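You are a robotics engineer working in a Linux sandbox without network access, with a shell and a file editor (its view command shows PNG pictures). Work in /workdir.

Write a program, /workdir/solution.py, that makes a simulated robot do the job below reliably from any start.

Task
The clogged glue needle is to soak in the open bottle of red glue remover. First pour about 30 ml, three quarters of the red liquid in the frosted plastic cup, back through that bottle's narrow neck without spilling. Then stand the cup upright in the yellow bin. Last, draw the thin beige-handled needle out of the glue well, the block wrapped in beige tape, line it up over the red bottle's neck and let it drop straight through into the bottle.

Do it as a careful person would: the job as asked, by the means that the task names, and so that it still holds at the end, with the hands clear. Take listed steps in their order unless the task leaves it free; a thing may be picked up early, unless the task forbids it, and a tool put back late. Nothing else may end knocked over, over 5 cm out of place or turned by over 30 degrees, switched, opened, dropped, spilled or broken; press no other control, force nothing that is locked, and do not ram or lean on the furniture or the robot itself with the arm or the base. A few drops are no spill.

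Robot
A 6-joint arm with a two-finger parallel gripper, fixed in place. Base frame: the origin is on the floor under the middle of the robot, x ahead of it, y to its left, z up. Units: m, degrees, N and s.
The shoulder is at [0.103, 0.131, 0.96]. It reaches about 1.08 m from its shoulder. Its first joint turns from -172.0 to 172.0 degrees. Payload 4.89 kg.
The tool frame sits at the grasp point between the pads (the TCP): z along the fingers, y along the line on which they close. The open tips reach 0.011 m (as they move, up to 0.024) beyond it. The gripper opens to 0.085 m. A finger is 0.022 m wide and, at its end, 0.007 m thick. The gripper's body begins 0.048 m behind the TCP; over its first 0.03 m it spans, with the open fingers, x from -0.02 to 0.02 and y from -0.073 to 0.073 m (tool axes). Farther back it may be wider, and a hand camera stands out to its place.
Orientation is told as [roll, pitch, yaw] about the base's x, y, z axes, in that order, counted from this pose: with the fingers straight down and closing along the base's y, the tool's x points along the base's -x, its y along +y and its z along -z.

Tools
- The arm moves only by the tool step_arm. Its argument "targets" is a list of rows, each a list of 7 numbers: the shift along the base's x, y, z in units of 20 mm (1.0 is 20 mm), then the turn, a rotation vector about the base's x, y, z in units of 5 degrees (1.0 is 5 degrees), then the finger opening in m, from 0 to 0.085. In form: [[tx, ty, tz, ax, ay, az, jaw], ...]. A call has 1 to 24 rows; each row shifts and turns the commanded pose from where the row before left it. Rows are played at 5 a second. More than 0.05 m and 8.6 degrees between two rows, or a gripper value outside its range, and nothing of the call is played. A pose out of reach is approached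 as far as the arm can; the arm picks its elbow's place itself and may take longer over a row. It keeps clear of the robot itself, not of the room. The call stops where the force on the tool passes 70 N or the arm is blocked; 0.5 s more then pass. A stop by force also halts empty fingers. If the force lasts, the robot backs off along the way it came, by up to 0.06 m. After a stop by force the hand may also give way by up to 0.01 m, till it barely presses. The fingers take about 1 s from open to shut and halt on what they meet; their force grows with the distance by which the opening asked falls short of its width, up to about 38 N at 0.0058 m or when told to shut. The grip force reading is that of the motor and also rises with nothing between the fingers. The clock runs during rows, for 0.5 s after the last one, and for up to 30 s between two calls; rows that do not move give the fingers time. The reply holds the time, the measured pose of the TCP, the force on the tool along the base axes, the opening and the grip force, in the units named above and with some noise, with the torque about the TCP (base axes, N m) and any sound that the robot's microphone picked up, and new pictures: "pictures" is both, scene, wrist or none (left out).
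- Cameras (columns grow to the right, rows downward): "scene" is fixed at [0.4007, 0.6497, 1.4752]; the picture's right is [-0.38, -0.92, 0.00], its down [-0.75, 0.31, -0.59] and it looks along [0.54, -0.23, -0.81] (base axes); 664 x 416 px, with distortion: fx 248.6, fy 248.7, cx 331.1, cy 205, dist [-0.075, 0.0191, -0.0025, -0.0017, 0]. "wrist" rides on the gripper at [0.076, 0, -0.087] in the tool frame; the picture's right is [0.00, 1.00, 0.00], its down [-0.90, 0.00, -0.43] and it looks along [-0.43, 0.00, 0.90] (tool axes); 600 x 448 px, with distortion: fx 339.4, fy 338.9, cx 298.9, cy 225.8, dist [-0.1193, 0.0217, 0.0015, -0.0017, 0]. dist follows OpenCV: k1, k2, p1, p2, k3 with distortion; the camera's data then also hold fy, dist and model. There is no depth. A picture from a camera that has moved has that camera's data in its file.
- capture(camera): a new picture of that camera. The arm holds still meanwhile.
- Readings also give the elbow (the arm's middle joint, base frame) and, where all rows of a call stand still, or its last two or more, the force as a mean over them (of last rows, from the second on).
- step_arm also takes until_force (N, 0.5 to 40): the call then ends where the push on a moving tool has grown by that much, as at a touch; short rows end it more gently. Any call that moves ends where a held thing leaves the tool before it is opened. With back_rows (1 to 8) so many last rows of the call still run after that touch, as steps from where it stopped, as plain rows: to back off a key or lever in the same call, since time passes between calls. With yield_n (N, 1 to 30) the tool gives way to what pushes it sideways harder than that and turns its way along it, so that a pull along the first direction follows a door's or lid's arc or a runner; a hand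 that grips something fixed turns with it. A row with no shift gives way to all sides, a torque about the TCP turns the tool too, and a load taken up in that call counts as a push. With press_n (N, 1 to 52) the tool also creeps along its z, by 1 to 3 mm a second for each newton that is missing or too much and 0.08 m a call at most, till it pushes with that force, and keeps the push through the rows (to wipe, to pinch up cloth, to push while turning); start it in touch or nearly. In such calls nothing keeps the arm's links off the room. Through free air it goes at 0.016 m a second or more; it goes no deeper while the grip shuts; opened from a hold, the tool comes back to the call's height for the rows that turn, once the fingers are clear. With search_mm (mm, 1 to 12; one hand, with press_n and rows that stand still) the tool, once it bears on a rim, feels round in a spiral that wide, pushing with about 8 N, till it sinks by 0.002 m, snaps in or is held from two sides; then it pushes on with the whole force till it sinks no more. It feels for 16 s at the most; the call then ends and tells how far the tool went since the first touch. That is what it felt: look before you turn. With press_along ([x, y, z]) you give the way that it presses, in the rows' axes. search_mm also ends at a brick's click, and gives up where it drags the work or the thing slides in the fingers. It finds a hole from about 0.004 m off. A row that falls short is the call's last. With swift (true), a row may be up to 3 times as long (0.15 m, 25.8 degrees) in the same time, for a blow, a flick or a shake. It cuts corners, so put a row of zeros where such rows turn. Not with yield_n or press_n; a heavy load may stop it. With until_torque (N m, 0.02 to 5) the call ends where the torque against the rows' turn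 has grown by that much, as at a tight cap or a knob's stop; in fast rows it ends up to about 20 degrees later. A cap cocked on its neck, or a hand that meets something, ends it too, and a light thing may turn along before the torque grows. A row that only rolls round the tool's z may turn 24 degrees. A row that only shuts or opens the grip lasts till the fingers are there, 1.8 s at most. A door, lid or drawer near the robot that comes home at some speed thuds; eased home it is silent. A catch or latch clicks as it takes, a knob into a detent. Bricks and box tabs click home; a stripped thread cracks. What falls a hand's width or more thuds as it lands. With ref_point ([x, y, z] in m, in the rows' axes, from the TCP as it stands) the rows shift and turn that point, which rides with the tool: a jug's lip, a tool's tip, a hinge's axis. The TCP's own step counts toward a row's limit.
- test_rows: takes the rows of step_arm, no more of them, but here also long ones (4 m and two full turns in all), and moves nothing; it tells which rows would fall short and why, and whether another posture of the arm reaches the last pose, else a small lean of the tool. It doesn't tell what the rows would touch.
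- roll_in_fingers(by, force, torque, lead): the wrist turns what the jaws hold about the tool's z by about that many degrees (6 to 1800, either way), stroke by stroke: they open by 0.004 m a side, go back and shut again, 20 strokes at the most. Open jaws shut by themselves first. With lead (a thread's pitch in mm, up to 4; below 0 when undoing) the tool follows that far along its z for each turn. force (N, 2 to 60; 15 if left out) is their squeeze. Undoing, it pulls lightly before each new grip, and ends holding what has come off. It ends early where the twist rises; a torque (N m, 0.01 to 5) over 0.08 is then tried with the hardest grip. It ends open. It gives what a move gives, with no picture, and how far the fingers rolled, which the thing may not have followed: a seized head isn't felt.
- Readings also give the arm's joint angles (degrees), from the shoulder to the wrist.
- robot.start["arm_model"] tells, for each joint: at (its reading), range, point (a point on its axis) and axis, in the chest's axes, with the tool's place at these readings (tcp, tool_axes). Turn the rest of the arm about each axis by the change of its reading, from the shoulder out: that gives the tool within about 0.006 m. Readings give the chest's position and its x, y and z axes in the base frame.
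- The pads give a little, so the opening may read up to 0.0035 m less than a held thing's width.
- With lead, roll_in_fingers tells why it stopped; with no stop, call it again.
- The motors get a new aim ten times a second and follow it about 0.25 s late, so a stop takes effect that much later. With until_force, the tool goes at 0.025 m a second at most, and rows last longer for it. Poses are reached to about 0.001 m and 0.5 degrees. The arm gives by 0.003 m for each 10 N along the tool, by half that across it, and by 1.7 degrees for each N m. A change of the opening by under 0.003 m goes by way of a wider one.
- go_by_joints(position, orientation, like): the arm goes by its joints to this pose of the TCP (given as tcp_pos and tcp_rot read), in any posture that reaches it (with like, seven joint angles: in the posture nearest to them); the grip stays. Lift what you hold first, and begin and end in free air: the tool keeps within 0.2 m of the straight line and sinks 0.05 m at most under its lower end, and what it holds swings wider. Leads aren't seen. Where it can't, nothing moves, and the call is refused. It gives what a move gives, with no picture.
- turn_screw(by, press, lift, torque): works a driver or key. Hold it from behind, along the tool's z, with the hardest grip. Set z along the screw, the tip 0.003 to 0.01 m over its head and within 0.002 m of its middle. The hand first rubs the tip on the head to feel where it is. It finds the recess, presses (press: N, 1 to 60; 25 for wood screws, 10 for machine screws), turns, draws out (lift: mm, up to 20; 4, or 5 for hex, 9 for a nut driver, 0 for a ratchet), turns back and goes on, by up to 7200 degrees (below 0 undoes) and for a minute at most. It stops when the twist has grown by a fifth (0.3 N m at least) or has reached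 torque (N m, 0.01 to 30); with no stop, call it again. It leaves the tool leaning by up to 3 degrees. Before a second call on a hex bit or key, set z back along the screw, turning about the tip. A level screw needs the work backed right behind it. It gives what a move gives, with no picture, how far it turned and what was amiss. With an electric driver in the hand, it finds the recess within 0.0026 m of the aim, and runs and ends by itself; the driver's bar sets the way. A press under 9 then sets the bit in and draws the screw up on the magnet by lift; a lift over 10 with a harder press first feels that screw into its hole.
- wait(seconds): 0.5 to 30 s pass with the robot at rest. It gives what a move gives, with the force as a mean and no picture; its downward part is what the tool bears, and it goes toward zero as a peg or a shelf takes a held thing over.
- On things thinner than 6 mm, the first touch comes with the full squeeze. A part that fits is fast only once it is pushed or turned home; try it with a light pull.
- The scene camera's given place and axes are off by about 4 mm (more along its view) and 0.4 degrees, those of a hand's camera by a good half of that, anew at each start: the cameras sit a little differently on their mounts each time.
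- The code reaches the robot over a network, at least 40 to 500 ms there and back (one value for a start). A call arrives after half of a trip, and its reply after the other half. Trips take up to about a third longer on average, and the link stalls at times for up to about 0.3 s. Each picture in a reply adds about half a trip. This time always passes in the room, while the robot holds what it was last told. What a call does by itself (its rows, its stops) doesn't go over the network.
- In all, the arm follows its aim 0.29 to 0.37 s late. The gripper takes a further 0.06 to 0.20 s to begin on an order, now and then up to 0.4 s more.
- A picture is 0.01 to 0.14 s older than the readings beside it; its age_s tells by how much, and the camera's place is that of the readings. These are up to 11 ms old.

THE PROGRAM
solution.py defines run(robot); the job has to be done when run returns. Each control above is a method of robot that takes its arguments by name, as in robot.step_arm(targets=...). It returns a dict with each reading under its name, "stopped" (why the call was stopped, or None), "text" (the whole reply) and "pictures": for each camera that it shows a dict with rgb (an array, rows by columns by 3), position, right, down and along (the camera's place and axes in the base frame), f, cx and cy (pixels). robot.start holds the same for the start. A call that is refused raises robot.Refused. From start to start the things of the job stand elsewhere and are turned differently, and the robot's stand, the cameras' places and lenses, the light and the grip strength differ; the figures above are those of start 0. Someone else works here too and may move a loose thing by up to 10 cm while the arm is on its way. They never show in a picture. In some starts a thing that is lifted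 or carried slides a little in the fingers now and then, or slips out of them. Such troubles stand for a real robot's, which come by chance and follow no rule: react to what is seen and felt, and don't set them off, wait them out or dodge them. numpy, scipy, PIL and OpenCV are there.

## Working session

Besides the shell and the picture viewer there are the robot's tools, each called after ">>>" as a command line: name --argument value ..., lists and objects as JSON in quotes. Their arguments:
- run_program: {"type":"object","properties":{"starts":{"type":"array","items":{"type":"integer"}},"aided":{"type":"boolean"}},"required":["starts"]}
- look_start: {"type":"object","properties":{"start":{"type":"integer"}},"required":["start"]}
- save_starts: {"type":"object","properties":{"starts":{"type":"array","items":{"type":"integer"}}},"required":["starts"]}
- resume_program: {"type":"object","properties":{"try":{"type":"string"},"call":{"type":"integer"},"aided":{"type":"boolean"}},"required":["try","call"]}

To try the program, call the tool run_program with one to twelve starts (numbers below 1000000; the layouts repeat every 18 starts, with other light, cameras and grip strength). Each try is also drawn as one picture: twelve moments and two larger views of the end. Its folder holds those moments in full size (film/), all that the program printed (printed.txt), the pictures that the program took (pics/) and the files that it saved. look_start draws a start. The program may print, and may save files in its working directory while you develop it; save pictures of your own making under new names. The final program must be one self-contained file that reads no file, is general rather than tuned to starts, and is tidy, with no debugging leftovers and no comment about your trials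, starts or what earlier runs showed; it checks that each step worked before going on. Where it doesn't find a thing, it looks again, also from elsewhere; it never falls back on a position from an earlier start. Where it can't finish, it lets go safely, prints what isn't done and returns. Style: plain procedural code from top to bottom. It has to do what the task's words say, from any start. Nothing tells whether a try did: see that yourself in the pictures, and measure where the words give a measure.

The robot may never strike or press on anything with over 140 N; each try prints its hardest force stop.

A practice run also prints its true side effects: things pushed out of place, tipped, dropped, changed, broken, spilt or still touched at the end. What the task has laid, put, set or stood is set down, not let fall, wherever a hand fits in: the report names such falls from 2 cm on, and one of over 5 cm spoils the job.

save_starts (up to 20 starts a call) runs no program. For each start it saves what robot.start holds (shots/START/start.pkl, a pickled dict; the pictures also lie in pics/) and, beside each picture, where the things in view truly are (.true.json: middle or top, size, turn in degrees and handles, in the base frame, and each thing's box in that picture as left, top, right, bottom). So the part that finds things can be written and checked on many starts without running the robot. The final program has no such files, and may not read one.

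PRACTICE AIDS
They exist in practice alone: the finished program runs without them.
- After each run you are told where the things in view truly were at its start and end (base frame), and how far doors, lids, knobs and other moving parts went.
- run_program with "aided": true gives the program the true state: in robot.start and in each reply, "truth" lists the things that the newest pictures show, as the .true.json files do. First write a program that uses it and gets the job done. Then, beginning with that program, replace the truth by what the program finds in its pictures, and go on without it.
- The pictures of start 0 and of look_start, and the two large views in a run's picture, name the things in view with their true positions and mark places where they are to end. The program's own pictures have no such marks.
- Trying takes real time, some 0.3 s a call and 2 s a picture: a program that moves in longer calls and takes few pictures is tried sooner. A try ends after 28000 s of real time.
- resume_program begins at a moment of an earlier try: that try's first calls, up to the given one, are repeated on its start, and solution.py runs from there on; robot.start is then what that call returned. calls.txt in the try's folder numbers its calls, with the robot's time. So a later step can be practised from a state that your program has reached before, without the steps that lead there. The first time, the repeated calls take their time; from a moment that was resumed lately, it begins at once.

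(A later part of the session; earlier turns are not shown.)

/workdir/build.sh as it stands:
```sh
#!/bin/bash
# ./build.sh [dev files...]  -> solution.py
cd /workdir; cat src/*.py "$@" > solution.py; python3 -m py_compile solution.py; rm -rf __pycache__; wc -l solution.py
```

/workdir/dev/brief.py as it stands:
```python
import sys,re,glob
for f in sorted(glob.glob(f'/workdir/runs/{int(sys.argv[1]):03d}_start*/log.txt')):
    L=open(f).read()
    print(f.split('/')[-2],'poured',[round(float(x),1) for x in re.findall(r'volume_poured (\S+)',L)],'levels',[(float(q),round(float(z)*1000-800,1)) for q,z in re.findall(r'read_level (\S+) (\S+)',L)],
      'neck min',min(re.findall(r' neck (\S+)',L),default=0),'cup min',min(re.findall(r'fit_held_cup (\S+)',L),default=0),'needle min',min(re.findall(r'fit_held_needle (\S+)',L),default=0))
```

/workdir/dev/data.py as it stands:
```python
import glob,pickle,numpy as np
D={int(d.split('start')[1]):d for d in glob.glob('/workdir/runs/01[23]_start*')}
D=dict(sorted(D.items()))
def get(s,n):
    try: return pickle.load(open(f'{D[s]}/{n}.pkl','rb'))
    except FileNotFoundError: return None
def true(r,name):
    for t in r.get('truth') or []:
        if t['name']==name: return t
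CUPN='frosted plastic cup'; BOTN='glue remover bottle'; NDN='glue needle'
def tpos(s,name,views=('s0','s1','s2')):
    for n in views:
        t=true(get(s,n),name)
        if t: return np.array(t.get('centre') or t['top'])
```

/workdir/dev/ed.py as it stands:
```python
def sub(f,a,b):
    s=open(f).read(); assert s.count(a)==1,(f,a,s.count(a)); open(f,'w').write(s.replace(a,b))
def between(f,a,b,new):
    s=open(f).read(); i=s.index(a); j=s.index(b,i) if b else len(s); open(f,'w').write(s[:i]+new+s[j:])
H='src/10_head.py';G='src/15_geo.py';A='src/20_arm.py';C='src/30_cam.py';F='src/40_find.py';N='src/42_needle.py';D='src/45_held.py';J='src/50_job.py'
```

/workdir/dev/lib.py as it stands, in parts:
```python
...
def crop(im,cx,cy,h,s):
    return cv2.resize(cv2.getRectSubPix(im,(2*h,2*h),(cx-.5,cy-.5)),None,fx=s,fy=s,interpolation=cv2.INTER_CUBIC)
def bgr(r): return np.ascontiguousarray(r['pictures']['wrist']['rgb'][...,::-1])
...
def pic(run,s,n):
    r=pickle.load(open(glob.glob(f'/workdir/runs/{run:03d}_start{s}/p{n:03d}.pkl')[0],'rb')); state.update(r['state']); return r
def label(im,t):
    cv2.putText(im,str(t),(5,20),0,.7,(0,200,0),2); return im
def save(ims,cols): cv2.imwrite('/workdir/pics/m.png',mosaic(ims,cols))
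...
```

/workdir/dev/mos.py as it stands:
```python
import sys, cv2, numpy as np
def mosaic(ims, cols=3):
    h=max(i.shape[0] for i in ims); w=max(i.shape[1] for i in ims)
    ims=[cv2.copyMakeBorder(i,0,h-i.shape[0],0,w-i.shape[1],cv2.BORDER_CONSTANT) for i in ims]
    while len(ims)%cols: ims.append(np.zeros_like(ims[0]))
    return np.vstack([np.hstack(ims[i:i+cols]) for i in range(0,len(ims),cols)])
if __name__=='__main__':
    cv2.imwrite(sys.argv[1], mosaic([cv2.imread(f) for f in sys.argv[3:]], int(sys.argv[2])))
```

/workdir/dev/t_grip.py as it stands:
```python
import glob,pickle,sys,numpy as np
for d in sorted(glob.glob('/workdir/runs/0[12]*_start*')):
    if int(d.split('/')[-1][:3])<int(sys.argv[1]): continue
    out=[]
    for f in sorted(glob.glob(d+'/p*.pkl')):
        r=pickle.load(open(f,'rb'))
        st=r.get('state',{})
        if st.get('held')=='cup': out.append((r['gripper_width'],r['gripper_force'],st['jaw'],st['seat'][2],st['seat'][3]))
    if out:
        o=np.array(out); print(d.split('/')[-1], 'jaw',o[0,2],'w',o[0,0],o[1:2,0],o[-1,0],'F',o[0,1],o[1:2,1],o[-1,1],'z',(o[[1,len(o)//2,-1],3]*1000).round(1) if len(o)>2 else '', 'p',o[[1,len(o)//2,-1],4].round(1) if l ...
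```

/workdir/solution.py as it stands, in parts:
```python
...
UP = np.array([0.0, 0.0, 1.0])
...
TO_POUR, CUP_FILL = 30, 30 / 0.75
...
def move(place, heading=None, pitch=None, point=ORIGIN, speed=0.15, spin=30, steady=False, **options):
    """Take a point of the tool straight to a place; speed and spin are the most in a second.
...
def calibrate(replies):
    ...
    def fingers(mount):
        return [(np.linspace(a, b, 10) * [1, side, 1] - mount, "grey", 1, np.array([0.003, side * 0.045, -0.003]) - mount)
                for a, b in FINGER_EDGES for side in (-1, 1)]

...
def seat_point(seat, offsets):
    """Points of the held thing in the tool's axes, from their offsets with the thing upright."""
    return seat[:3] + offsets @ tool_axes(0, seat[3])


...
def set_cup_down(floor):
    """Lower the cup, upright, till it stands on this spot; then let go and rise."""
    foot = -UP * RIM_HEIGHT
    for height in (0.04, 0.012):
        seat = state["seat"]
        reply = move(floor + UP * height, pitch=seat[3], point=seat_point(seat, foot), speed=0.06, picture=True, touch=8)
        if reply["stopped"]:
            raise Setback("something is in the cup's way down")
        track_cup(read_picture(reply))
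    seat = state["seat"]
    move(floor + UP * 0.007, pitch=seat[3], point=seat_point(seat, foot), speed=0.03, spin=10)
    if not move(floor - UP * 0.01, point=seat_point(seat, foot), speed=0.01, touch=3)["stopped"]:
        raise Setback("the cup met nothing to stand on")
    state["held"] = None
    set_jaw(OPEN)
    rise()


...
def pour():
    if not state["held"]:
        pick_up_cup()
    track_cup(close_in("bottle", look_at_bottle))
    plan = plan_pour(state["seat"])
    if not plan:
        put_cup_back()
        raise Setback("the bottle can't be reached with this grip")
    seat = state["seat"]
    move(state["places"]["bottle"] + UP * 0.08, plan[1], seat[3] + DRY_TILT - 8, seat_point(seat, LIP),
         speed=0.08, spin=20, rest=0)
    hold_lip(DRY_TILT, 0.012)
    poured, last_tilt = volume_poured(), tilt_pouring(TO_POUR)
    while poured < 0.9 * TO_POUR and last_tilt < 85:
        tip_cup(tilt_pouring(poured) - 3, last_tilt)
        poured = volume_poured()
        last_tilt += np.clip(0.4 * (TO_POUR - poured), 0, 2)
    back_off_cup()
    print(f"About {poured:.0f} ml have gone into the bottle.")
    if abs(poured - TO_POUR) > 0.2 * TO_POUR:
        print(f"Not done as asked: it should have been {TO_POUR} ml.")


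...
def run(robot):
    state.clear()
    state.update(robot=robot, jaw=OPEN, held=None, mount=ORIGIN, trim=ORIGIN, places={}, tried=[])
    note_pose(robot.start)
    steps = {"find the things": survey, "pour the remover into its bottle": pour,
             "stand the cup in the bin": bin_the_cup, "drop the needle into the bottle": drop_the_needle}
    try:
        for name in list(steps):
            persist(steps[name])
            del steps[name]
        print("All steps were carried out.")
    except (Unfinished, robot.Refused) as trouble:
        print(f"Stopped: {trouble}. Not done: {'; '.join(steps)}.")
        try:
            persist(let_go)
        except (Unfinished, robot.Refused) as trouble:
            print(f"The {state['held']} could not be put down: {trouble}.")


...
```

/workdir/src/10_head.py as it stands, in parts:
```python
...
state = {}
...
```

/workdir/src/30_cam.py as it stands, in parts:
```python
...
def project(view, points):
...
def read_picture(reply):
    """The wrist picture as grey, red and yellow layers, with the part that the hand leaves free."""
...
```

>>> run_program --starts '[24,25,26,27,28,29,30,31,32,33,34,35]'

```text
start 24: the program ran to its end; ended at 265 s after 90 calls; force stops 0; side effects: none; picture: runs/029_start24/film.png
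truly, at the start (base frame, m): frosted plastic cup middle [0.334, 0.687, 0.793], turned -87.0 degrees; glue remover bottle middle [0.465, 0.677, 0.816], turned -77.0 degrees
truly, at the end (base frame, m): frosted plastic cup middle [0.729, 0.241, 0.799], turned 149.0 degrees; glue remover bottle middle [0.465, 0.677, 0.816], turned -77.0 degrees; lid middle [0.619, 0.687, 0.868], turned 115.0 degrees; taped glue well middle [0.515, 0.584, 0.769], turned -45.0 degrees; armour plate middle [0.394, 0.618, 0.751], turned 5.0 degrees; black dipping cap middle [0.46, 0.564, 0.754], turned -45.0 degrees; tank hull middle [0.366, 0.533, 0.762], turned -58.0 degrees; glue bottle middle [0.619, 0.687, 0.811], turned 115.0 degrees; spare wheel middle [0.587, 0.613, 0.751], turned -45.0 degrees; hook dish middle [0.512, 0.494, 0.757], turned -45.0 degrees; tow hook middle [0.492, 0.485, 0.752], turned -178.0 degrees; hatch cover middle [0.605, 0.591, 0.752], turned -5.0 degrees; hatch cover middle [0.588, 0.557, 0.751], turned 15.0 degrees; hatch cover middle [0.6, 0.578, 0.752], turned -45.0 degrees; tow hook middle [0.5, 0.477, 0.754], turned 62.0 degrees; hatch cover middle [0.618, 0.591, 0.755], turned 25.0 degrees
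truly, parts that move: tweezer arm turns from 0 (shut) to 6 (open) degrees: -0 at the start, -0 to -0 on the way, -0 at the end; counting scale tare button slides from 0 (shut) to 2 (open) mm: -0 at the start, -0 to -0 on the way, -0 at the end
About 31 ml have gone into the bottle.
All steps were carried out.

start 25: the program ran to its end; ended at 270 s after 89 calls; force stops 0; side effects: none; picture: runs/029_start25/film.png
truly, at the start (base frame, m): frosted plastic cup middle [0.387, 0.626, 0.793], turned 104.0 degrees; glue remover bottle middle [0.539, 0.86, 0.816], turned 27.0 degrees; reject bin top [0.849, 0.208, 0.754], turned -134.0 degrees; glue needle middle [0.583, 0.52, 0.788], turned -44.0 degrees; tank hull middle [0.437, 0.462, 0.762], turned -58.0 degrees; tweezer arm middle [0.517, 0.364, 0.757], turned to -0.0 degrees (shut 0.0, open 6.0); steel tweezers middle [0.523, 0.367, 0.757], turned 123.0 degrees; black dipping cap middle [0.531, 0.493, 0.754], turned -45.0 degrees; hook dish middle [0.583, 0.424, 0.757], turned -45.0 degrees
truly, at the end (base frame, m): frosted plastic cup middle [0.85, 0.209, 0.797], turned -83.0 degrees; glue remover bottle middle [0.539, 0.86, 0.816], turned 27.0 degrees; lid middle [0.636, 0.849, 0.758], turned -45.0 degrees; lid middle [0.69, 0.617, 0.868], turned 115.0 degrees; tank hull middle [0.315, 0.734, 0.759], turned 35.0 degrees; glue bottle middle [0.69, 0.617, 0.811], turned 115.0 degrees; taped glue well middle [0.585, 0.515, 0.769], turned -44.0 degrees; black dipping cap middle [0.531, 0.493, 0.754], turned -45.0 degrees; domed cream lid middle [0.76, 0.56, 0.779], turned -45.0 degrees; tank hull middle [0.437, 0.462, 0.762], turned -58.0 degrees; wheel dish middle [0.697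, 0.515, 0.757], turned -45.0 degrees; bag of spare wheels middle [0.806, 0.619, 0.754]; hair tie middle [0.761, 0.558, 0.752]
truly, parts that move: tweezer arm turns from 0 (shut) to 6 (open) degrees: -0 at the start, -0 to -0 on the way, -0 at the end; counting scale tare button slides from 0 (shut) to 2 (open) mm: -0 at the start, -0 to -0 on the way, -0 at the end
About 31 ml have gone into the bottle.
All steps were carried out.

start 26: the program ran to its end; ended at 249 s after 79 calls; force stops 0; side effects: none; picture: runs/029_start26/film.png
truly, at the start (base frame, m): frosted plastic cup middle [0.324, 0.764, 0.793], turned 63.0 degrees; glue remover bottle middle [0.45, 0.774, 0.816], turned -147.0 degrees; reject bin top [0.742, 0.119, 0.754], turned -139.0 degrees; glue needle middle [0.477, 0.485, 0.788], turned -44.0 degrees; steel tweezers middle [0.417, 0.332, 0.757], turned 123.0 degrees; tweezer arm middle [0.411, 0.329, 0.757], turned to -0.0 degrees (shut 0.0, open 6.0); hatch dish middle [0.605, 0.294, 0.757], turned -45.0 degrees; hook dish middle [0.477, 0.388, 0.757], turned -45.0 degrees; plate dish middle [0.576, 0.387, 0.757], turned -45.0 degrees
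truly, at the end (base frame, m): frosted plastic cup middle [0.742, 0.119, 0.797], turned 10.0 degrees; glue remover bottle middle [0.45, 0.774, 0.816], turned -147.0 degrees; reject bin top [0.742, 0.119, 0.754], turned -139.0 degrees; lid middle [0.584, 0.581, 0.868], turned 115.0 degrees; lid middle [0.53, 0.813, 0.758], turned -45.0 degrees; glue bottle middle [0.584, 0.581, 0.811], turned 115.0 degrees; tank hull middle [0.209, 0.699, 0.759], turned 35.0 degrees; taped glue well middle [0.479, 0.478, 0.769], turned -46.0 degrees; black dipping cap middle [0.425, 0.458, 0.754], turned -45.0 degrees; domed cream lid middle [0.654, 0.525, 0.779], turned -45.0 degrees; wheel dish middle [0.591, 0.479, 0.757], turned -45.0 degrees; hand cream pot middle [0.654, 0.525, 0.759], turned -45.0 degrees; hair tie middle [0.655, 0.523, 0.752]; bag of spare wheels middle [0.7, 0.584, 0.754]; tank hull middle [0.331, 0.427, 0.762], turned -58.0 degrees; hook dish middle [0.477, 0.388, 0.757], turned -45.0 degrees
truly, parts that move: tweezer arm turns from 0 (shut) to 6 (open) degrees: -0 at the start, -0 to -0 on the way, -0 at the end; dial turns from 0 (shut) to 355 (open) degrees: 0 at the start, 0 to 0 on the way, 0 at the end; counting scale tare button slides from 0 (shut) to 2 (open) mm: -0 at the start, -0 to -0 on the way, -0 at the end
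About 28 ml have gone into the bottle.
All steps were carried out.

start 27: the program ran to its end; ended at 256 s after 84 calls; force stops 0; side effects: none; picture: runs/029_start27/film.png
truly, at the start (base frame, m): frosted plastic cup middle [0.331, 0.827, 0.793], turned -167.0 degrees; glue remover bottle middle [0.382, 0.935, 0.816], turned -106.0 degrees; glue needle middle [0.477, 0.556, 0.788], turned -44.0 degrees
truly, at the end (base frame, m): frosted plastic cup middle [0.798, 0.264, 0.797], turned 30.0 degrees; glue remover bottle middle [0.382, 0.935, 0.816], turned -106.0 degrees; lid middle [0.53, 0.884, 0.758], turned -45.0 degrees; tank hull middle [0.209, 0.769, 0.759], turned 35.0 degrees; glue bottle middle [0.584, 0.652, 0.811], turned 115.0 degrees; taped glue well middle [0.479, 0.549, 0.769], turned -45.0 degrees; black dipping cap middle [0.425, 0.528, 0.754], turned -45.0 degrees; tank hull middle [0.331, 0.498, 0.762], turned -58.0 degrees; dial middle [0.163, 1.237, 0.798], turned to 0.0 degrees (shut 0.0, open 355.0)
truly, parts that move: tweezer arm turns from 0 (shut) to 6 (open) degrees: -0 at the start, -0 to -0 on the way, -0 at the end; dial turns from 0 (shut) to 355 (open) degrees: 0 at the start, 0 to 0 on the way, 0 at the end
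About 29 ml have gone into the bottle.
All steps were carried out.

start 28: the program ran to its end; ended at 234 s after 78 calls; force stops 0; side effects: none; picture: runs/029_start28/film.png
truly, at the start (base frame, m): frosted plastic cup middle [0.387, 0.646, 0.793], turned 70.0 degrees; glue remover bottle middle [0.576, 0.702, 0.816], turned 119.0 degrees; glue needle middle [0.547, 0.556, 0.788], turned -44.0 degrees; steel tweezers middle [0.488, 0.403, 0.757], turned 123.0 degrees
truly, at the end (base frame, m): frosted plastic cup middle [0.854, 0.264, 0.797], turned 154.0 degrees; glue remover bottle middle [0.576, 0.702, 0.816], turned 119.0 degrees; lid middle [0.654, 0.652, 0.868], turned 115.0 degrees; glue bottle middle [0.654, 0.652, 0.811], turned 115.0 degrees; taped glue well middle [0.55, 0.55, 0.769], turned -44.0 degrees; spare wheel middle [0.623, 0.577, 0.751], turned -45.0 degrees; spare wheel middle [0.656, 0.578, 0.753], turned -45.0 degrees; hatch cover middle [0.64, 0.555, 0.752], turned -5.0 degrees; hatch cover middle [0.653, 0.555, 0.755], turned 25.0 degrees; hatch cover middle [0.636, 0.543, 0.752], turned -45.0 degrees; spare wheel middle [0.654, 0.556, 0.753], turned -45.0 degrees; domed cream lid middle [0.725, 0.596, 0.779], turned -45.0 degrees; wheel dish middle [0.662, 0.55, 0.757], turned -45.0 degrees; hatch cover middle [0.65, 0.533, 0.755], turned 155.0 degrees; armour plate middle [0.675, 0.561, 0.752], turned -5.0 degrees; hatch cover middle [0.623, 0.522, 0.751], turned 15.0 degrees
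truly, parts that move: tweezer arm turns from 0 (shut) to 6 (open) degrees: -0 at the start, -0 to -0 on the way, -0 at the end; counting scale tare button slides from 0 (shut) to 2 (open) mm: -0 at the start, -0 to -0 on the way, -0 at the end
About 30 ml have gone into the bottle.
All steps were carried out.

start 29: the program ran to its end; ended at 267 s after 77 calls; force stops 0; side effects: none; picture: runs/029_start29/film.png
truly, at the start (base frame, m): frosted plastic cup middle [0.331, 0.691, 0.793], turned 178.0 degrees; glue remover bottle middle [0.387, 0.798, 0.816], turned -140.0 degrees; reject bin top [0.793, 0.233, 0.754], turned -141.0 degrees; glue needle middle [0.476, 0.556, 0.788], turned -44.0 degrees; hatch dish middle [0.605, 0.365, 0.757], turned -45.0 degrees
truly, at the end (base frame, m): glue remover bottle middle [0.387, 0.798, 0.816], turned -140.0 degrees; lid middle [0.583, 0.652, 0.868], turned 115.0 degrees; tank hull middle [0.208, 0.769, 0.759], turned 35.0 degrees; glue bottle middle [0.583, 0.652, 0.811], turned 115.0 degrees; lid middle [0.53, 0.884, 0.758], turned -45.0 degrees; taped glue well middle [0.479, 0.55, 0.769], turned -45.0 degrees; black dipping cap middle [0.424, 0.529, 0.754], turned -45.0 degrees; tank hull middle [0.331, 0.498, 0.762], turned -58.0 degrees; spare wheel middle [0.552, 0.578, 0.751], turned -45.0 degrees; spare wheel middle [0.585, 0.578, 0.753], turned -45.0 degrees; wheel dish middle [0.591, 0.55, 0.757], turned -45.0 degrees; domed cream lid middle [0.654, 0.596, 0.779], turned -45.0 degrees; hook dish middle [0.476, 0.459, 0.757], turned -45.0 degrees; hand cream pot middle [0.654, 0.596, 0.759], turned -45.0 degrees; hair tie middle [0.655, 0.594, 0.752]; bag of spare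 wheels middle [0.699, 0.655, 0.754]
truly, parts that move: tweezer arm turns from 0 (shut) to 6 (open) degrees: -0 at the start, -0 to -0 on the way, -0 at the end; counting scale tare button slides from 0 (shut) to 2 (open) mm: -0 at the start, -0 to -0 on the way, -0 at the end
About 29 ml have gone into the bottle.
All steps were carried out.

start 30: the program ran to its end; ended at 262 s after 77 calls; force stops 0; side effects: none; picture: runs/029_start30/film.png
truly, at the start (base frame, m): frosted plastic cup middle [0.286, 0.633, 0.793], turned -28.0 degrees; glue remover bottle middle [0.377, 0.573, 0.816], turned 50.0 degrees; glue needle middle [0.512, 0.52, 0.788], turned -44.0 degrees; tweezer arm middle [0.446, 0.364, 0.757], turned to -0.0 degrees (shut 0.0, open 6.0); steel tweezers middle [0.453, 0.367, 0.757], turned 123.0 degrees; hook dish middle [0.512, 0.424, 0.757], turned -45.0 degrees; tank hull middle [0.366, 0.462, 0.762], turned -58.0 degrees; lid middle [0.619, 0.617, 0.868], turned 115.0 degrees
truly, at the end (base frame, m): frosted plastic cup middle [0.772, 0.145, 0.797], turned -156.0 degrees; glue remover bottle middle [0.377, 0.573, 0.816], turned 50.0 degrees; tank hull middle [0.366, 0.462, 0.762], turned -58.0 degrees; armour plate middle [0.394, 0.547, 0.751], turned 5.0 degrees; black dipping cap middle [0.46, 0.493, 0.754], turned -45.0 degrees; taped glue well middle [0.514, 0.514, 0.769], turned -45.0 degrees; lid middle [0.619, 0.617, 0.868], turned 115.0 degrees; tweezer arm middle [0.446, 0.364, 0.757], turned to -0.0 degrees (shut 0.0, open 6.0); hook dish middle [0.512, 0.424, 0.757], turned -45.0 degrees; steel tweezers middle [0.453, 0.367, 0.757], turned 123.0 degrees; tank hull middle [0.244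, 0.734, 0.759], turned 35.0 degrees; spare wheel middle [0.587, 0.542, 0.751], turned -45.0 degrees; glue bottle middle [0.619, 0.617, 0.811], turned 115.0 degrees; hatch cover middle [0.588, 0.486, 0.751], turned 15.0 degrees; hatch cover middle [0.6, 0.507, 0.752], turned -45.0 degrees; hatch cover middle [0.605, 0.52, 0.752], turned -5.0 degrees
truly, parts that move: tweezer arm turns from 0 (shut) to 6 (open) degrees: -0 at the start, -0 to -0 on the way, -0 at the end
About 29 ml have gone into the bottle.
All steps were carried out.

start 31: the program ran to its end; ended at 262 s after 79 calls; force stops 0; side effects: none; picture: runs/029_start31/film.png
truly, at the start (base frame, m): frosted plastic cup middle [0.441, 0.764, 0.793], turned -175.0 degrees; glue remover bottle middle [0.392, 0.853, 0.816], turned 129.0 degrees; glue needle middle [0.547, 0.556, 0.788], turned -44.0 degrees; tweezer arm middle [0.481, 0.4, 0.757], turned to -0.0 degrees (shut 0.0, open 6.0); steel tweezers middle [0.488, 0.403, 0.757], turned 123.0 degrees; tank hull middle [0.402, 0.498, 0.762], turned -58.0 degrees; hook dish middle [0.547, 0.459, 0.757], turned -45.0 degrees; black dipping cap middle [0.495, 0.528, 0.754], turned -45.0 degrees; taped glue well middle [0.549, 0.549, 0.769], turned -45.0 degrees; armour plate middle [0.43, 0.582, 0.751], turned 5.0 degrees; lid middle [0.654, 0.652, 0.868], turned 115.0 degrees; plate dish middle [0.646, 0.457, 0.757], turned -45.0 degrees; hatch dish middle [0.676, 0.364, 0.757], turned -45.0 degrees
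truly, at the end (base frame, m): glue remover bottle middle [0.392, 0.853, 0.816], turned 129.0 degrees; tank hull middle [0.279, 0.769, 0.759], turned 35.0 degrees; lid middle [0.601, 0.884, 0.758], turned -45.0 degrees; glue bottle middle [0.654, 0.652, 0.811], turned 115.0 degrees; taped glue well middle [0.549, 0.549, 0.769], turned -45.0 degrees; tank hull middle [0.402, 0.498, 0.762], turned -58.0 degrees; black dipping cap middle [0.495, 0.528, 0.754], turned -45.0 degrees
truly, parts that move: tweezer arm turns from 0 (shut) to 6 (open) degrees: -0 at the start, -0 to -0 on the way, -0 at the end; dial turns from 0 (shut) to 355 (open) degrees: 0 at the start, 0 to 0 on the way, 0 at the end
About 28 ml have gone into the bottle.
All steps were carried out.

start 32: the program ran to its end; ended at 246 s after 82 calls; force stops 0; side effects: none; picture: runs/029_start32/film.png
truly, at the start (base frame, m): frosted plastic cup middle [0.337, 0.663, 0.793], turned 91.0 degrees; glue remover bottle middle [0.407, 0.849, 0.816], turned -49.0 degrees; reject bin top [0.836, 0.232, 0.754], turned -133.0 degrees; glue needle middle [0.512, 0.52, 0.788], turned -44.0 degrees
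truly, at the end (base frame, m): glue remover bottle middle [0.407, 0.849, 0.816], turned -49.0 degrees; tank hull middle [0.244, 0.734, 0.759], turned 35.0 degrees; lid middle [0.566, 0.849, 0.758], turned -45.0 degrees; glue bottle middle [0.619, 0.617, 0.811], turned 115.0 degrees; taped glue well middle [0.515, 0.513, 0.769], turned -45.0 degrees; black dipping cap middle [0.46, 0.493, 0.754], turned -45.0 degrees; tank hull middle [0.366, 0.462, 0.762], turned -58.0 degrees; domed cream lid middle [0.689, 0.56, 0.779], turned -45.0 degrees; wheel dish middle [0.627, 0.515, 0.757], turned -45.0 degrees
truly, parts that move: tweezer arm turns from 0 (shut) to 6 (open) degrees: -0 at the start, -0 to -0 on the way, -0 at the end; dial turns from 0 (shut) to 355 (open) degrees: 0 at the start, 0 to 0 on the way, 0 at the end
About 29 ml have gone into the bottle.
All steps were carried out.

start 33: the program ran to its end; ended at 233 s after 78 calls; force stops 0; side effects: none; picture: runs/029_start33/film.png
truly, at the start (base frame, m): frosted plastic cup middle [0.412, 0.703, 0.793], turned -29.0 degrees; glue remover bottle middle [0.297, 0.605, 0.816], turned 151.0 degrees; glue needle middle [0.477, 0.485, 0.788], turned -44.0 degrees; tank hull middle [0.331, 0.427, 0.762], turned -58.0 degrees; lid middle [0.584, 0.581, 0.868], turned 115.0 degrees; black dipping cap middle [0.425, 0.458, 0.754], turned -45.0 degrees; taped glue well middle [0.479, 0.479, 0.769], turned -45.0 degrees; tweezer arm middle [0.411, 0.329, 0.757], turned to -0.0 degrees (shut 0.0, open 6.0)
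truly, at the end (base frame, m): frosted plastic cup middle [0.827, 0.229, 0.797], turned -53.0 degrees; glue remover bottle middle [0.297, 0.605, 0.816], turned 151.0 degrees; armour plate middle [0.359, 0.512, 0.751], turned 5.0 degrees; tank hull middle [0.331, 0.427, 0.762], turned -58.0 degrees; tank hull middle [0.209, 0.699, 0.759], turned 35.0 degrees; black dipping cap middle [0.425, 0.458, 0.754], turned -45.0 degrees; taped glue well middle [0.479, 0.479, 0.769], turned -45.0 degrees; lid middle [0.584, 0.581, 0.868], turned 115.0 degrees; tow hook middle [0.45, 0.381, 0.754], turned -1.0 degrees; tow hook middle [0.456, 0.379, 0.752], turned -178.0 degrees; tow hook middle [0.455, 0.375, 0.754], turned 18.0 degrees; tow hook middle [0.463, 0.378, 0.754], turned -84.0 degrees; hook dish middle [0.477, 0.388, 0.757], turned -45.0 degrees; tow hook middle [0.461, 0.374, 0.752], turned 33.0 degrees; tow hook middle [0.465, 0.371, 0.754], turned 62.0 degrees; tow hook middle [0.474, 0.378, 0.754], turned -71.0 degrees
truly, parts that move: tweezer arm turns from 0 (shut) to 6 (open) degrees: -0 at the start, -0 to -0 on the way, -0 at the end; counting scale tare button slides from 0 (shut) to 2 (open) mm: -0 at the start, -0 to -0 on the way, -0 at the end
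About 29 ml have gone into the bottle.
All steps were carried out.

start 34: the program ran to its end; ended at 250 s after 84 calls; force stops 0; side effects: none; picture: runs/029_start34/film.png
truly, at the start (base frame, m): frosted plastic cup middle [0.472, 0.678, 0.793], turned 176.0 degrees; glue remover bottle middle [0.573, 0.823, 0.816], turned -78.0 degrees; reject bin top [0.93, 0.301, 0.754], turned -124.0 degrees; glue needle middle [0.547, 0.556, 0.788], turned -44.0 degrees; tweezer arm middle [0.481, 0.4, 0.757], turned to -0.0 degrees (shut 0.0, open 6.0); steel tweezers middle [0.488, 0.403, 0.757], turned 123.0 degrees; tank hull middle [0.402, 0.498, 0.762], turned -58.0 degrees; hook dish middle [0.547, 0.459, 0.757], turned -45.0 degrees
truly, at the end (base frame, m): frosted plastic cup middle [0.93, 0.301, 0.797], turned -7.0 degrees; glue remover bottle middle [0.573, 0.823, 0.816], turned -78.0 degrees; reject bin top [0.93, 0.301, 0.754], turned -124.0 degrees; lid middle [0.654, 0.652, 0.868], turned 115.0 degrees; glue bottle middle [0.654, 0.652, 0.811], turned 115.0 degrees; taped glue well middle [0.55, 0.549, 0.769], turned -45.0 degrees; spare wheel middle [0.656, 0.578, 0.753], turned -45.0 degrees; domed cream lid middle [0.725, 0.596, 0.779], turned -45.0 degrees; black dipping cap middle [0.495, 0.528, 0.754], turned -45.0 degrees; tank hull middle [0.279, 0.769, 0.759], turned 35.0 degrees; hand cream pot middle [0.725, 0.596, 0.759], turned -45.0 degrees; armour plate middle [0.675, 0.561, 0.752], turned -5.0 degrees; wheel dish middle [0.662, 0.55, 0.757], turned -45.0 degrees; hair tie middle [0.726, 0.593, 0.752]; bag of spare wheels middle [0.77, 0.655, 0.754]; rolled tape stub middle [0.693, 0.558, 0.754],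 turned -42.0 degrees
truly, parts that move: tweezer arm turns from 0 (shut) to 6 (open) degrees: -0 at the start, -0 to -0 on the way, -0 at the end; counting scale tare button slides from 0 (shut) to 2 (open) mm: -0 at the start, -0 to -0 on the way, -0 at the end
About 29 ml have gone into the bottle.
All steps were carried out.

start 35: the program ran to its end; ended at 239 s after 83 calls; force stops 0; side effects: none; picture: runs/029_start35/film.png
truly, at the start (base frame, m): frosted plastic cup middle [0.523, 0.69, 0.793], turned 37.0 degrees; glue remover bottle middle [0.507, 0.892, 0.816], turned -150.0 degrees
truly, at the end (base frame, m): frosted plastic cup middle [0.919, 0.278, 0.797], turned 75.0 degrees; glue remover bottle middle [0.507, 0.892, 0.816], turned -150.0 degrees; lid middle [0.601, 0.884, 0.758], turned -45.0 degrees; tank hull middle [0.279, 0.769, 0.759], turned 35.0 degrees; glue bottle middle [0.654, 0.652, 0.811], turned 115.0 degrees; taped glue well middle [0.549, 0.549, 0.769], turned -45.0 degrees; black dipping cap middle [0.495, 0.528, 0.754], turned -45.0 degrees; tank hull middle [0.402, 0.498, 0.762], turned -58.0 degrees; bag of spare wheels middle [0.77, 0.655, 0.754]; hook dish middle [0.547, 0.459, 0.757], turned -45.0 degrees
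truly, parts that move: tweezer arm turns from 0 (shut) to 6 (open) degrees: -0 at the start, -0 to -0 on the way, -0 at the end; counting scale tare button slides from 0 (shut) to 2 (open) mm: -0 at the start, -0 to -0 on the way, -0 at the end
About 29 ml have gone into the bottle.
All steps were carried out.
```

```bash
cd /workdir; python3 dev/t_bias.py 29 | cut -c1-6,45-; python3 dev/brief.py 29 | sed 's/levels.*neck/neck/'; python3 dev/t_grip.py 29 | cut -c5-12,23-
```

```text
29 24 2 9 front/+/back/- [0 8 0 1]
29 25  mm2 0 front/+/back/- [0 0 0 0]
29 26  mm2 0 front/+/back/- [0 0 0 0]
29 27 2 0 front/+/back/- [0 0 0 0]
29 28 2 0 front/+/back/- [0 0 0 0]
29 29 2 0 front/+/back/- [0 0 0 0]
29 30  mm2 0 front/+/back/- [0 0 0 0]
29 31  mm2 0 front/+/back/- [0 0 0 0]
29 32  mm2 10 front/+/back/- [ 0 10  0  0]
29 33  mm2 0 front/+/back/- [0 0 0 0]
29 34 2 9 front/+/back/- [0 0 0 8]
29 35 2 0 front/+/back/- [0 0 0 0]
029_start24 poured [0.0, 26.7, 30.7] neck min 0.48 cup min 0.44 needle min 0.98
029_start25 poured [0.0, 31.0] neck min 0.44 cup min 0.31 needle min 0.43
029_start26 poured [0.0, 28.4] neck min 0.41 cup min 0.33 needle min 0.65
029_start27 poured [0.0, 29.4] neck min 0.48 cup min 0.43 needle min 0.77
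029_start28 poured [0.0, 29.6] neck min 0.46 cup min 0.39 needle min 0.69
029_start29 poured [0.0, 29.2] neck min 0.48 cup min 0.40 needle min 0.56
029_start30 poured [0.0, 28.9] neck min 0.48 cup min 0.39 needle min 0.74
029_start31 poured [0.0, 28.3] neck min 0.47 cup min 0.31 needle min 0.80
029_start32 poured [0.0, 29.2] neck min 0.46 cup min 0.38 needle min 0.92
029_start33 poured [0.0, 29.1] neck min 0.47 cup min 0.36 needle min 0.33
029_start34 poured [0.0, 28.7] neck min 0.47 cup min 0.38 needle min 0.68
029_start35 poured [0.0, 29.1] neck min 0.49 cup min 0.40 needle min 0.90
start24  w 0.0694 [0.0694] 0.0694 F 14.2 [14.] 13.9 z [-17.8 -17.6 -18. ] p [69.9 70.3 69.9]
start25  w 0.0704 [0.0695] 0.0691 F 15.9 [12.7] 11.8 z [-14.3 -21.8 -27.6] p [69.8 70.5 69.4]
start26  w 0.0697 [0.0697] 0.0693 F 24.5 [24.3] 23.5 z [-17.1 -16.6 -17.1] p [69.7 73.3 73.3]
start27  w 0.0694 [0.0694] 0.0694 F 14.2 [13.6] 13.8 z [-17.6 -17.6 -17.5] p [69.8 70.9 70.2]
start28  w 0.0698 [0.0698] 0.0698 F 14.9 [14.9] 14.4 z [-17.4 -18.  -17.2] p [69.8 71.  70.2]
start29  w 0.0702 [0.0702] 0.0692 F 16.3 [16.1] 12.2 z [-17.3 -17.7 -26.1] p [69.9 72.  70.9]
start30  w 0.0702 [0.0702] 0.0695 F 11.6 [12.4] 12.3 z [-17.8 -17.8 -18.9] p [70.1 71.1 70.5]
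start31  w 0.071 [0.071] 0.0703 F 15.8 [15.1] 15.3 z [-17.2 -16.8 -17.1] p [69.7 71.  70.3]
start32  w 0.0689 [0.0689] 0.0688 F 15.5 [14.4] 13.6 z [-17.5 -24.2 -27.1] p [69.9 71.2 70.2]
start33  w 0.0702 [0.0702] 0.0697 F 18.0 [17.5] 15.5 z [-17.3 -16.9 -16.5] p [69.9 71.1 70.3]
start34  w 0.0696 [0.0696] 0.07 F 23.8 [23.6] 23.8 z [-17.1 -16.4 -15.6] p [69.8 70.9 70.1]
start35  w 0.0693 [0.0693] 0.0694 F 20.4 [19.7] 20.1 z [-15.7 -16.5 -15.9] p [69.7 70.8 70.1]
```

```bash
cd /workdir && cat > dev/t_bin2.py <<'E'
from lib import *
ims=[]
run=int(sys.argv[1])
for d in sorted(glob.glob(f'/workdir/runs/{run:03d}_start*')):
    s=int(d.split('start')[1]); ps=[l.split() for l in open(d+'/log.txt') if l[0]=='p']
    n=[int(p[0][1:]) for p in ps if p[4].endswith('/bin_the_cup')][-1]
    r=pic(run,s,n); v=read_picture(r); c=project(v,state['places']['cup'])
    ims.append(label(crop(bgr(r),*c,100,1.5),s))
save(ims,4)
E
python3 dev/t_bin2.py 29; grep -A14 "close_in/hover_over_bin" runs/029_start24/log.txt | cut -c1-140
```

```text
p37 call 50 t151.1 close_in/hover_over_bin h124 p70.3 w0.0694
      spot_bin 0.89 [  0.7291   0.2421 214.5658]
      fit_held_cup 0.72 [ 0.0069  0.0004 -0.018  69.5485] tilt 1.1 lip [-472.6   26.4  125.4]
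p38 call 51 t153.3 bin_the_cup/hover_over_bin h125 p70.0 w0.0694
p39 call 52 t160.3 bin_the_cup/set_cup_down h125 p70.0 w0.0694
      fit_held_cup 0.80 [ 0.0068  0.0004 -0.018  69.8596] tilt 0.3 lip [-472.1   29.7   -4.9]
p40 call 53 t162.5 bin_the_cup/set_cup_down h125 p69.9 w0.0694
      fit_held_cup 0.79 [ 0.0068  0.0005 -0.018  69.8997] tilt 0.3 lip [-471.7   28.9  -31.8]
  call 55 165.9 stopped in row 7: the force on the tool changed by as much a None [0.7296, 0.2415, 0.823] [0.2, -0.3, 1.2]
p41 call 58 t172.6 _run_code/bin_the_cup h125 p69.8 w0.085
      spot_cup 0.82 [0.7299 0.2395 0.8381]
p42 call 61 t181.3 find_needle/close_in h232 p90.0 w0.085
      spot_well 0.98 [0.5107 0.5868 0.789 ]
p43 call 63 t187.6 find_needle/views_round h152 p118.0 w0.085
p44 call 67 t199.1 find_needle/views_round h302 p118.0 w0.085
```

View /workdir/pics/m.png

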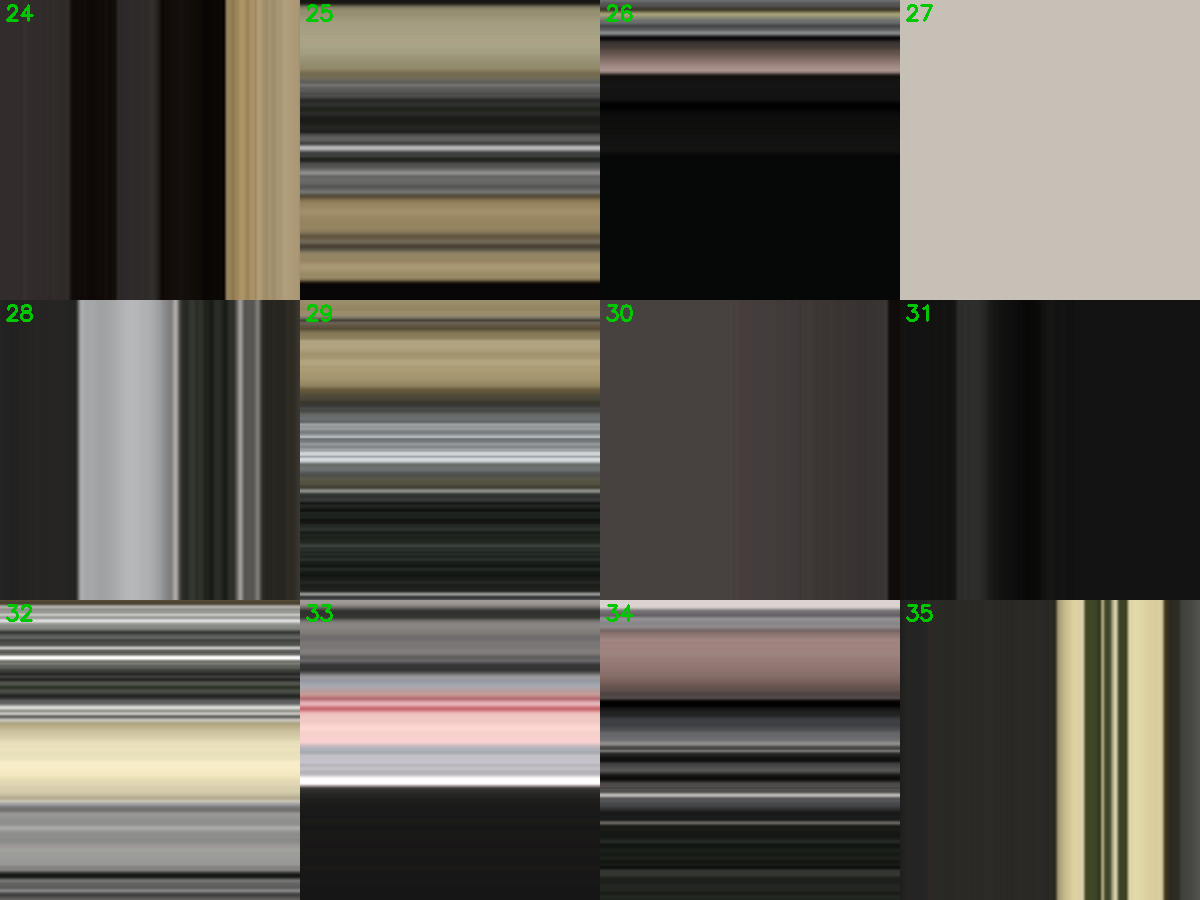

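```bash
cd /workdir && sed -i "s/project(v,state\['places'\]\['cup'\])/project(v,at_height(state['places']['bin'],0.83))/" dev/t_bin2.py && python3 dev/t_bin2.py 29
```

```text
(no output)
```

View /workdir/pics/m.png

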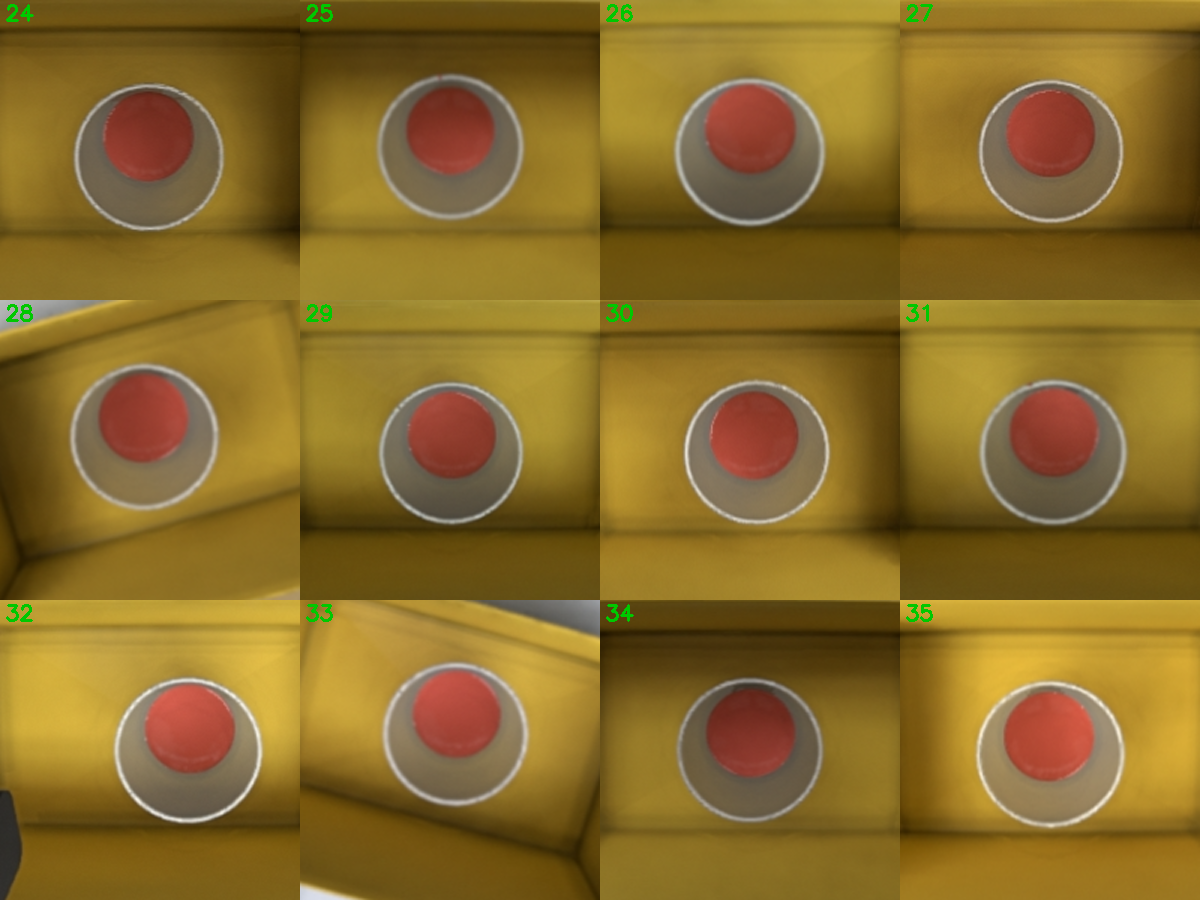

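```bash
cd /workdir && python3 - <<'E'
exec(open('dev/ed.py').read())
sub(J,'''        print(f"Not done as asked: it should have been {TO_POUR} ml.")
''','''        print(f"Not done as asked: it should have been {TO_POUR} ml, and more tilting can't put that right.")
''')
sub(J,'print("All steps were carried out.")','print("The cup stands in the bin and the needle is in the bottle.")')
sub(C,'''        return [(np.linspace(a, b, 10) * [1, side, 1] - mount, "grey", 1, np.array([0.003, side * 0.045, -0.003]) - mount)
''','''        return [(np.linspace(a, b, 10) * [1, side, 1] - mount, "grey", 1, [0.003, side * 0.045, -0.003] - mount)
''')
sub(J,'''        reply = move(floor + UP * height, pitch=seat[3], point=seat_point(seat, foot), speed=0.06, picture=True, touch=8)
''','''        reply = move(floor + UP * height, pitch=seat[3], point=seat_point(seat, foot),
                     speed=0.06, picture=True, touch=8)
''')
E
./build.sh; awk 'length>120{print FILENAME": "FNR": "length}' solution.py; python3 - <<'E'
import re,ast
s=open('/workdir/solution.py').read(); t=ast.parse(s)
names=set()
for n in t.body:
    if isinstance(n,(ast.FunctionDef,ast.ClassDef)): names.add(n.name)
    elif isinstance(n,ast.Assign):
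        names|={x.id for tt in n.targets for x in ast.walk(tt) if isinstance(x,ast.Name)}
    elif isinstance(n,(ast.Import,ast.ImportFrom)): names|={a.asname or a.name for a in n.names}
print('unused',[n for n in names if len(re.findall(r'\b'+n+r'\b',s))<2])
E
python3 -m pyflakes solution.py 2>&1 | head; ./build.sh dev/rec.py
```

```text
1208 solution.py
unused ['least_squares']
python3.13: No module named pyflakes
1253 solution.py
```

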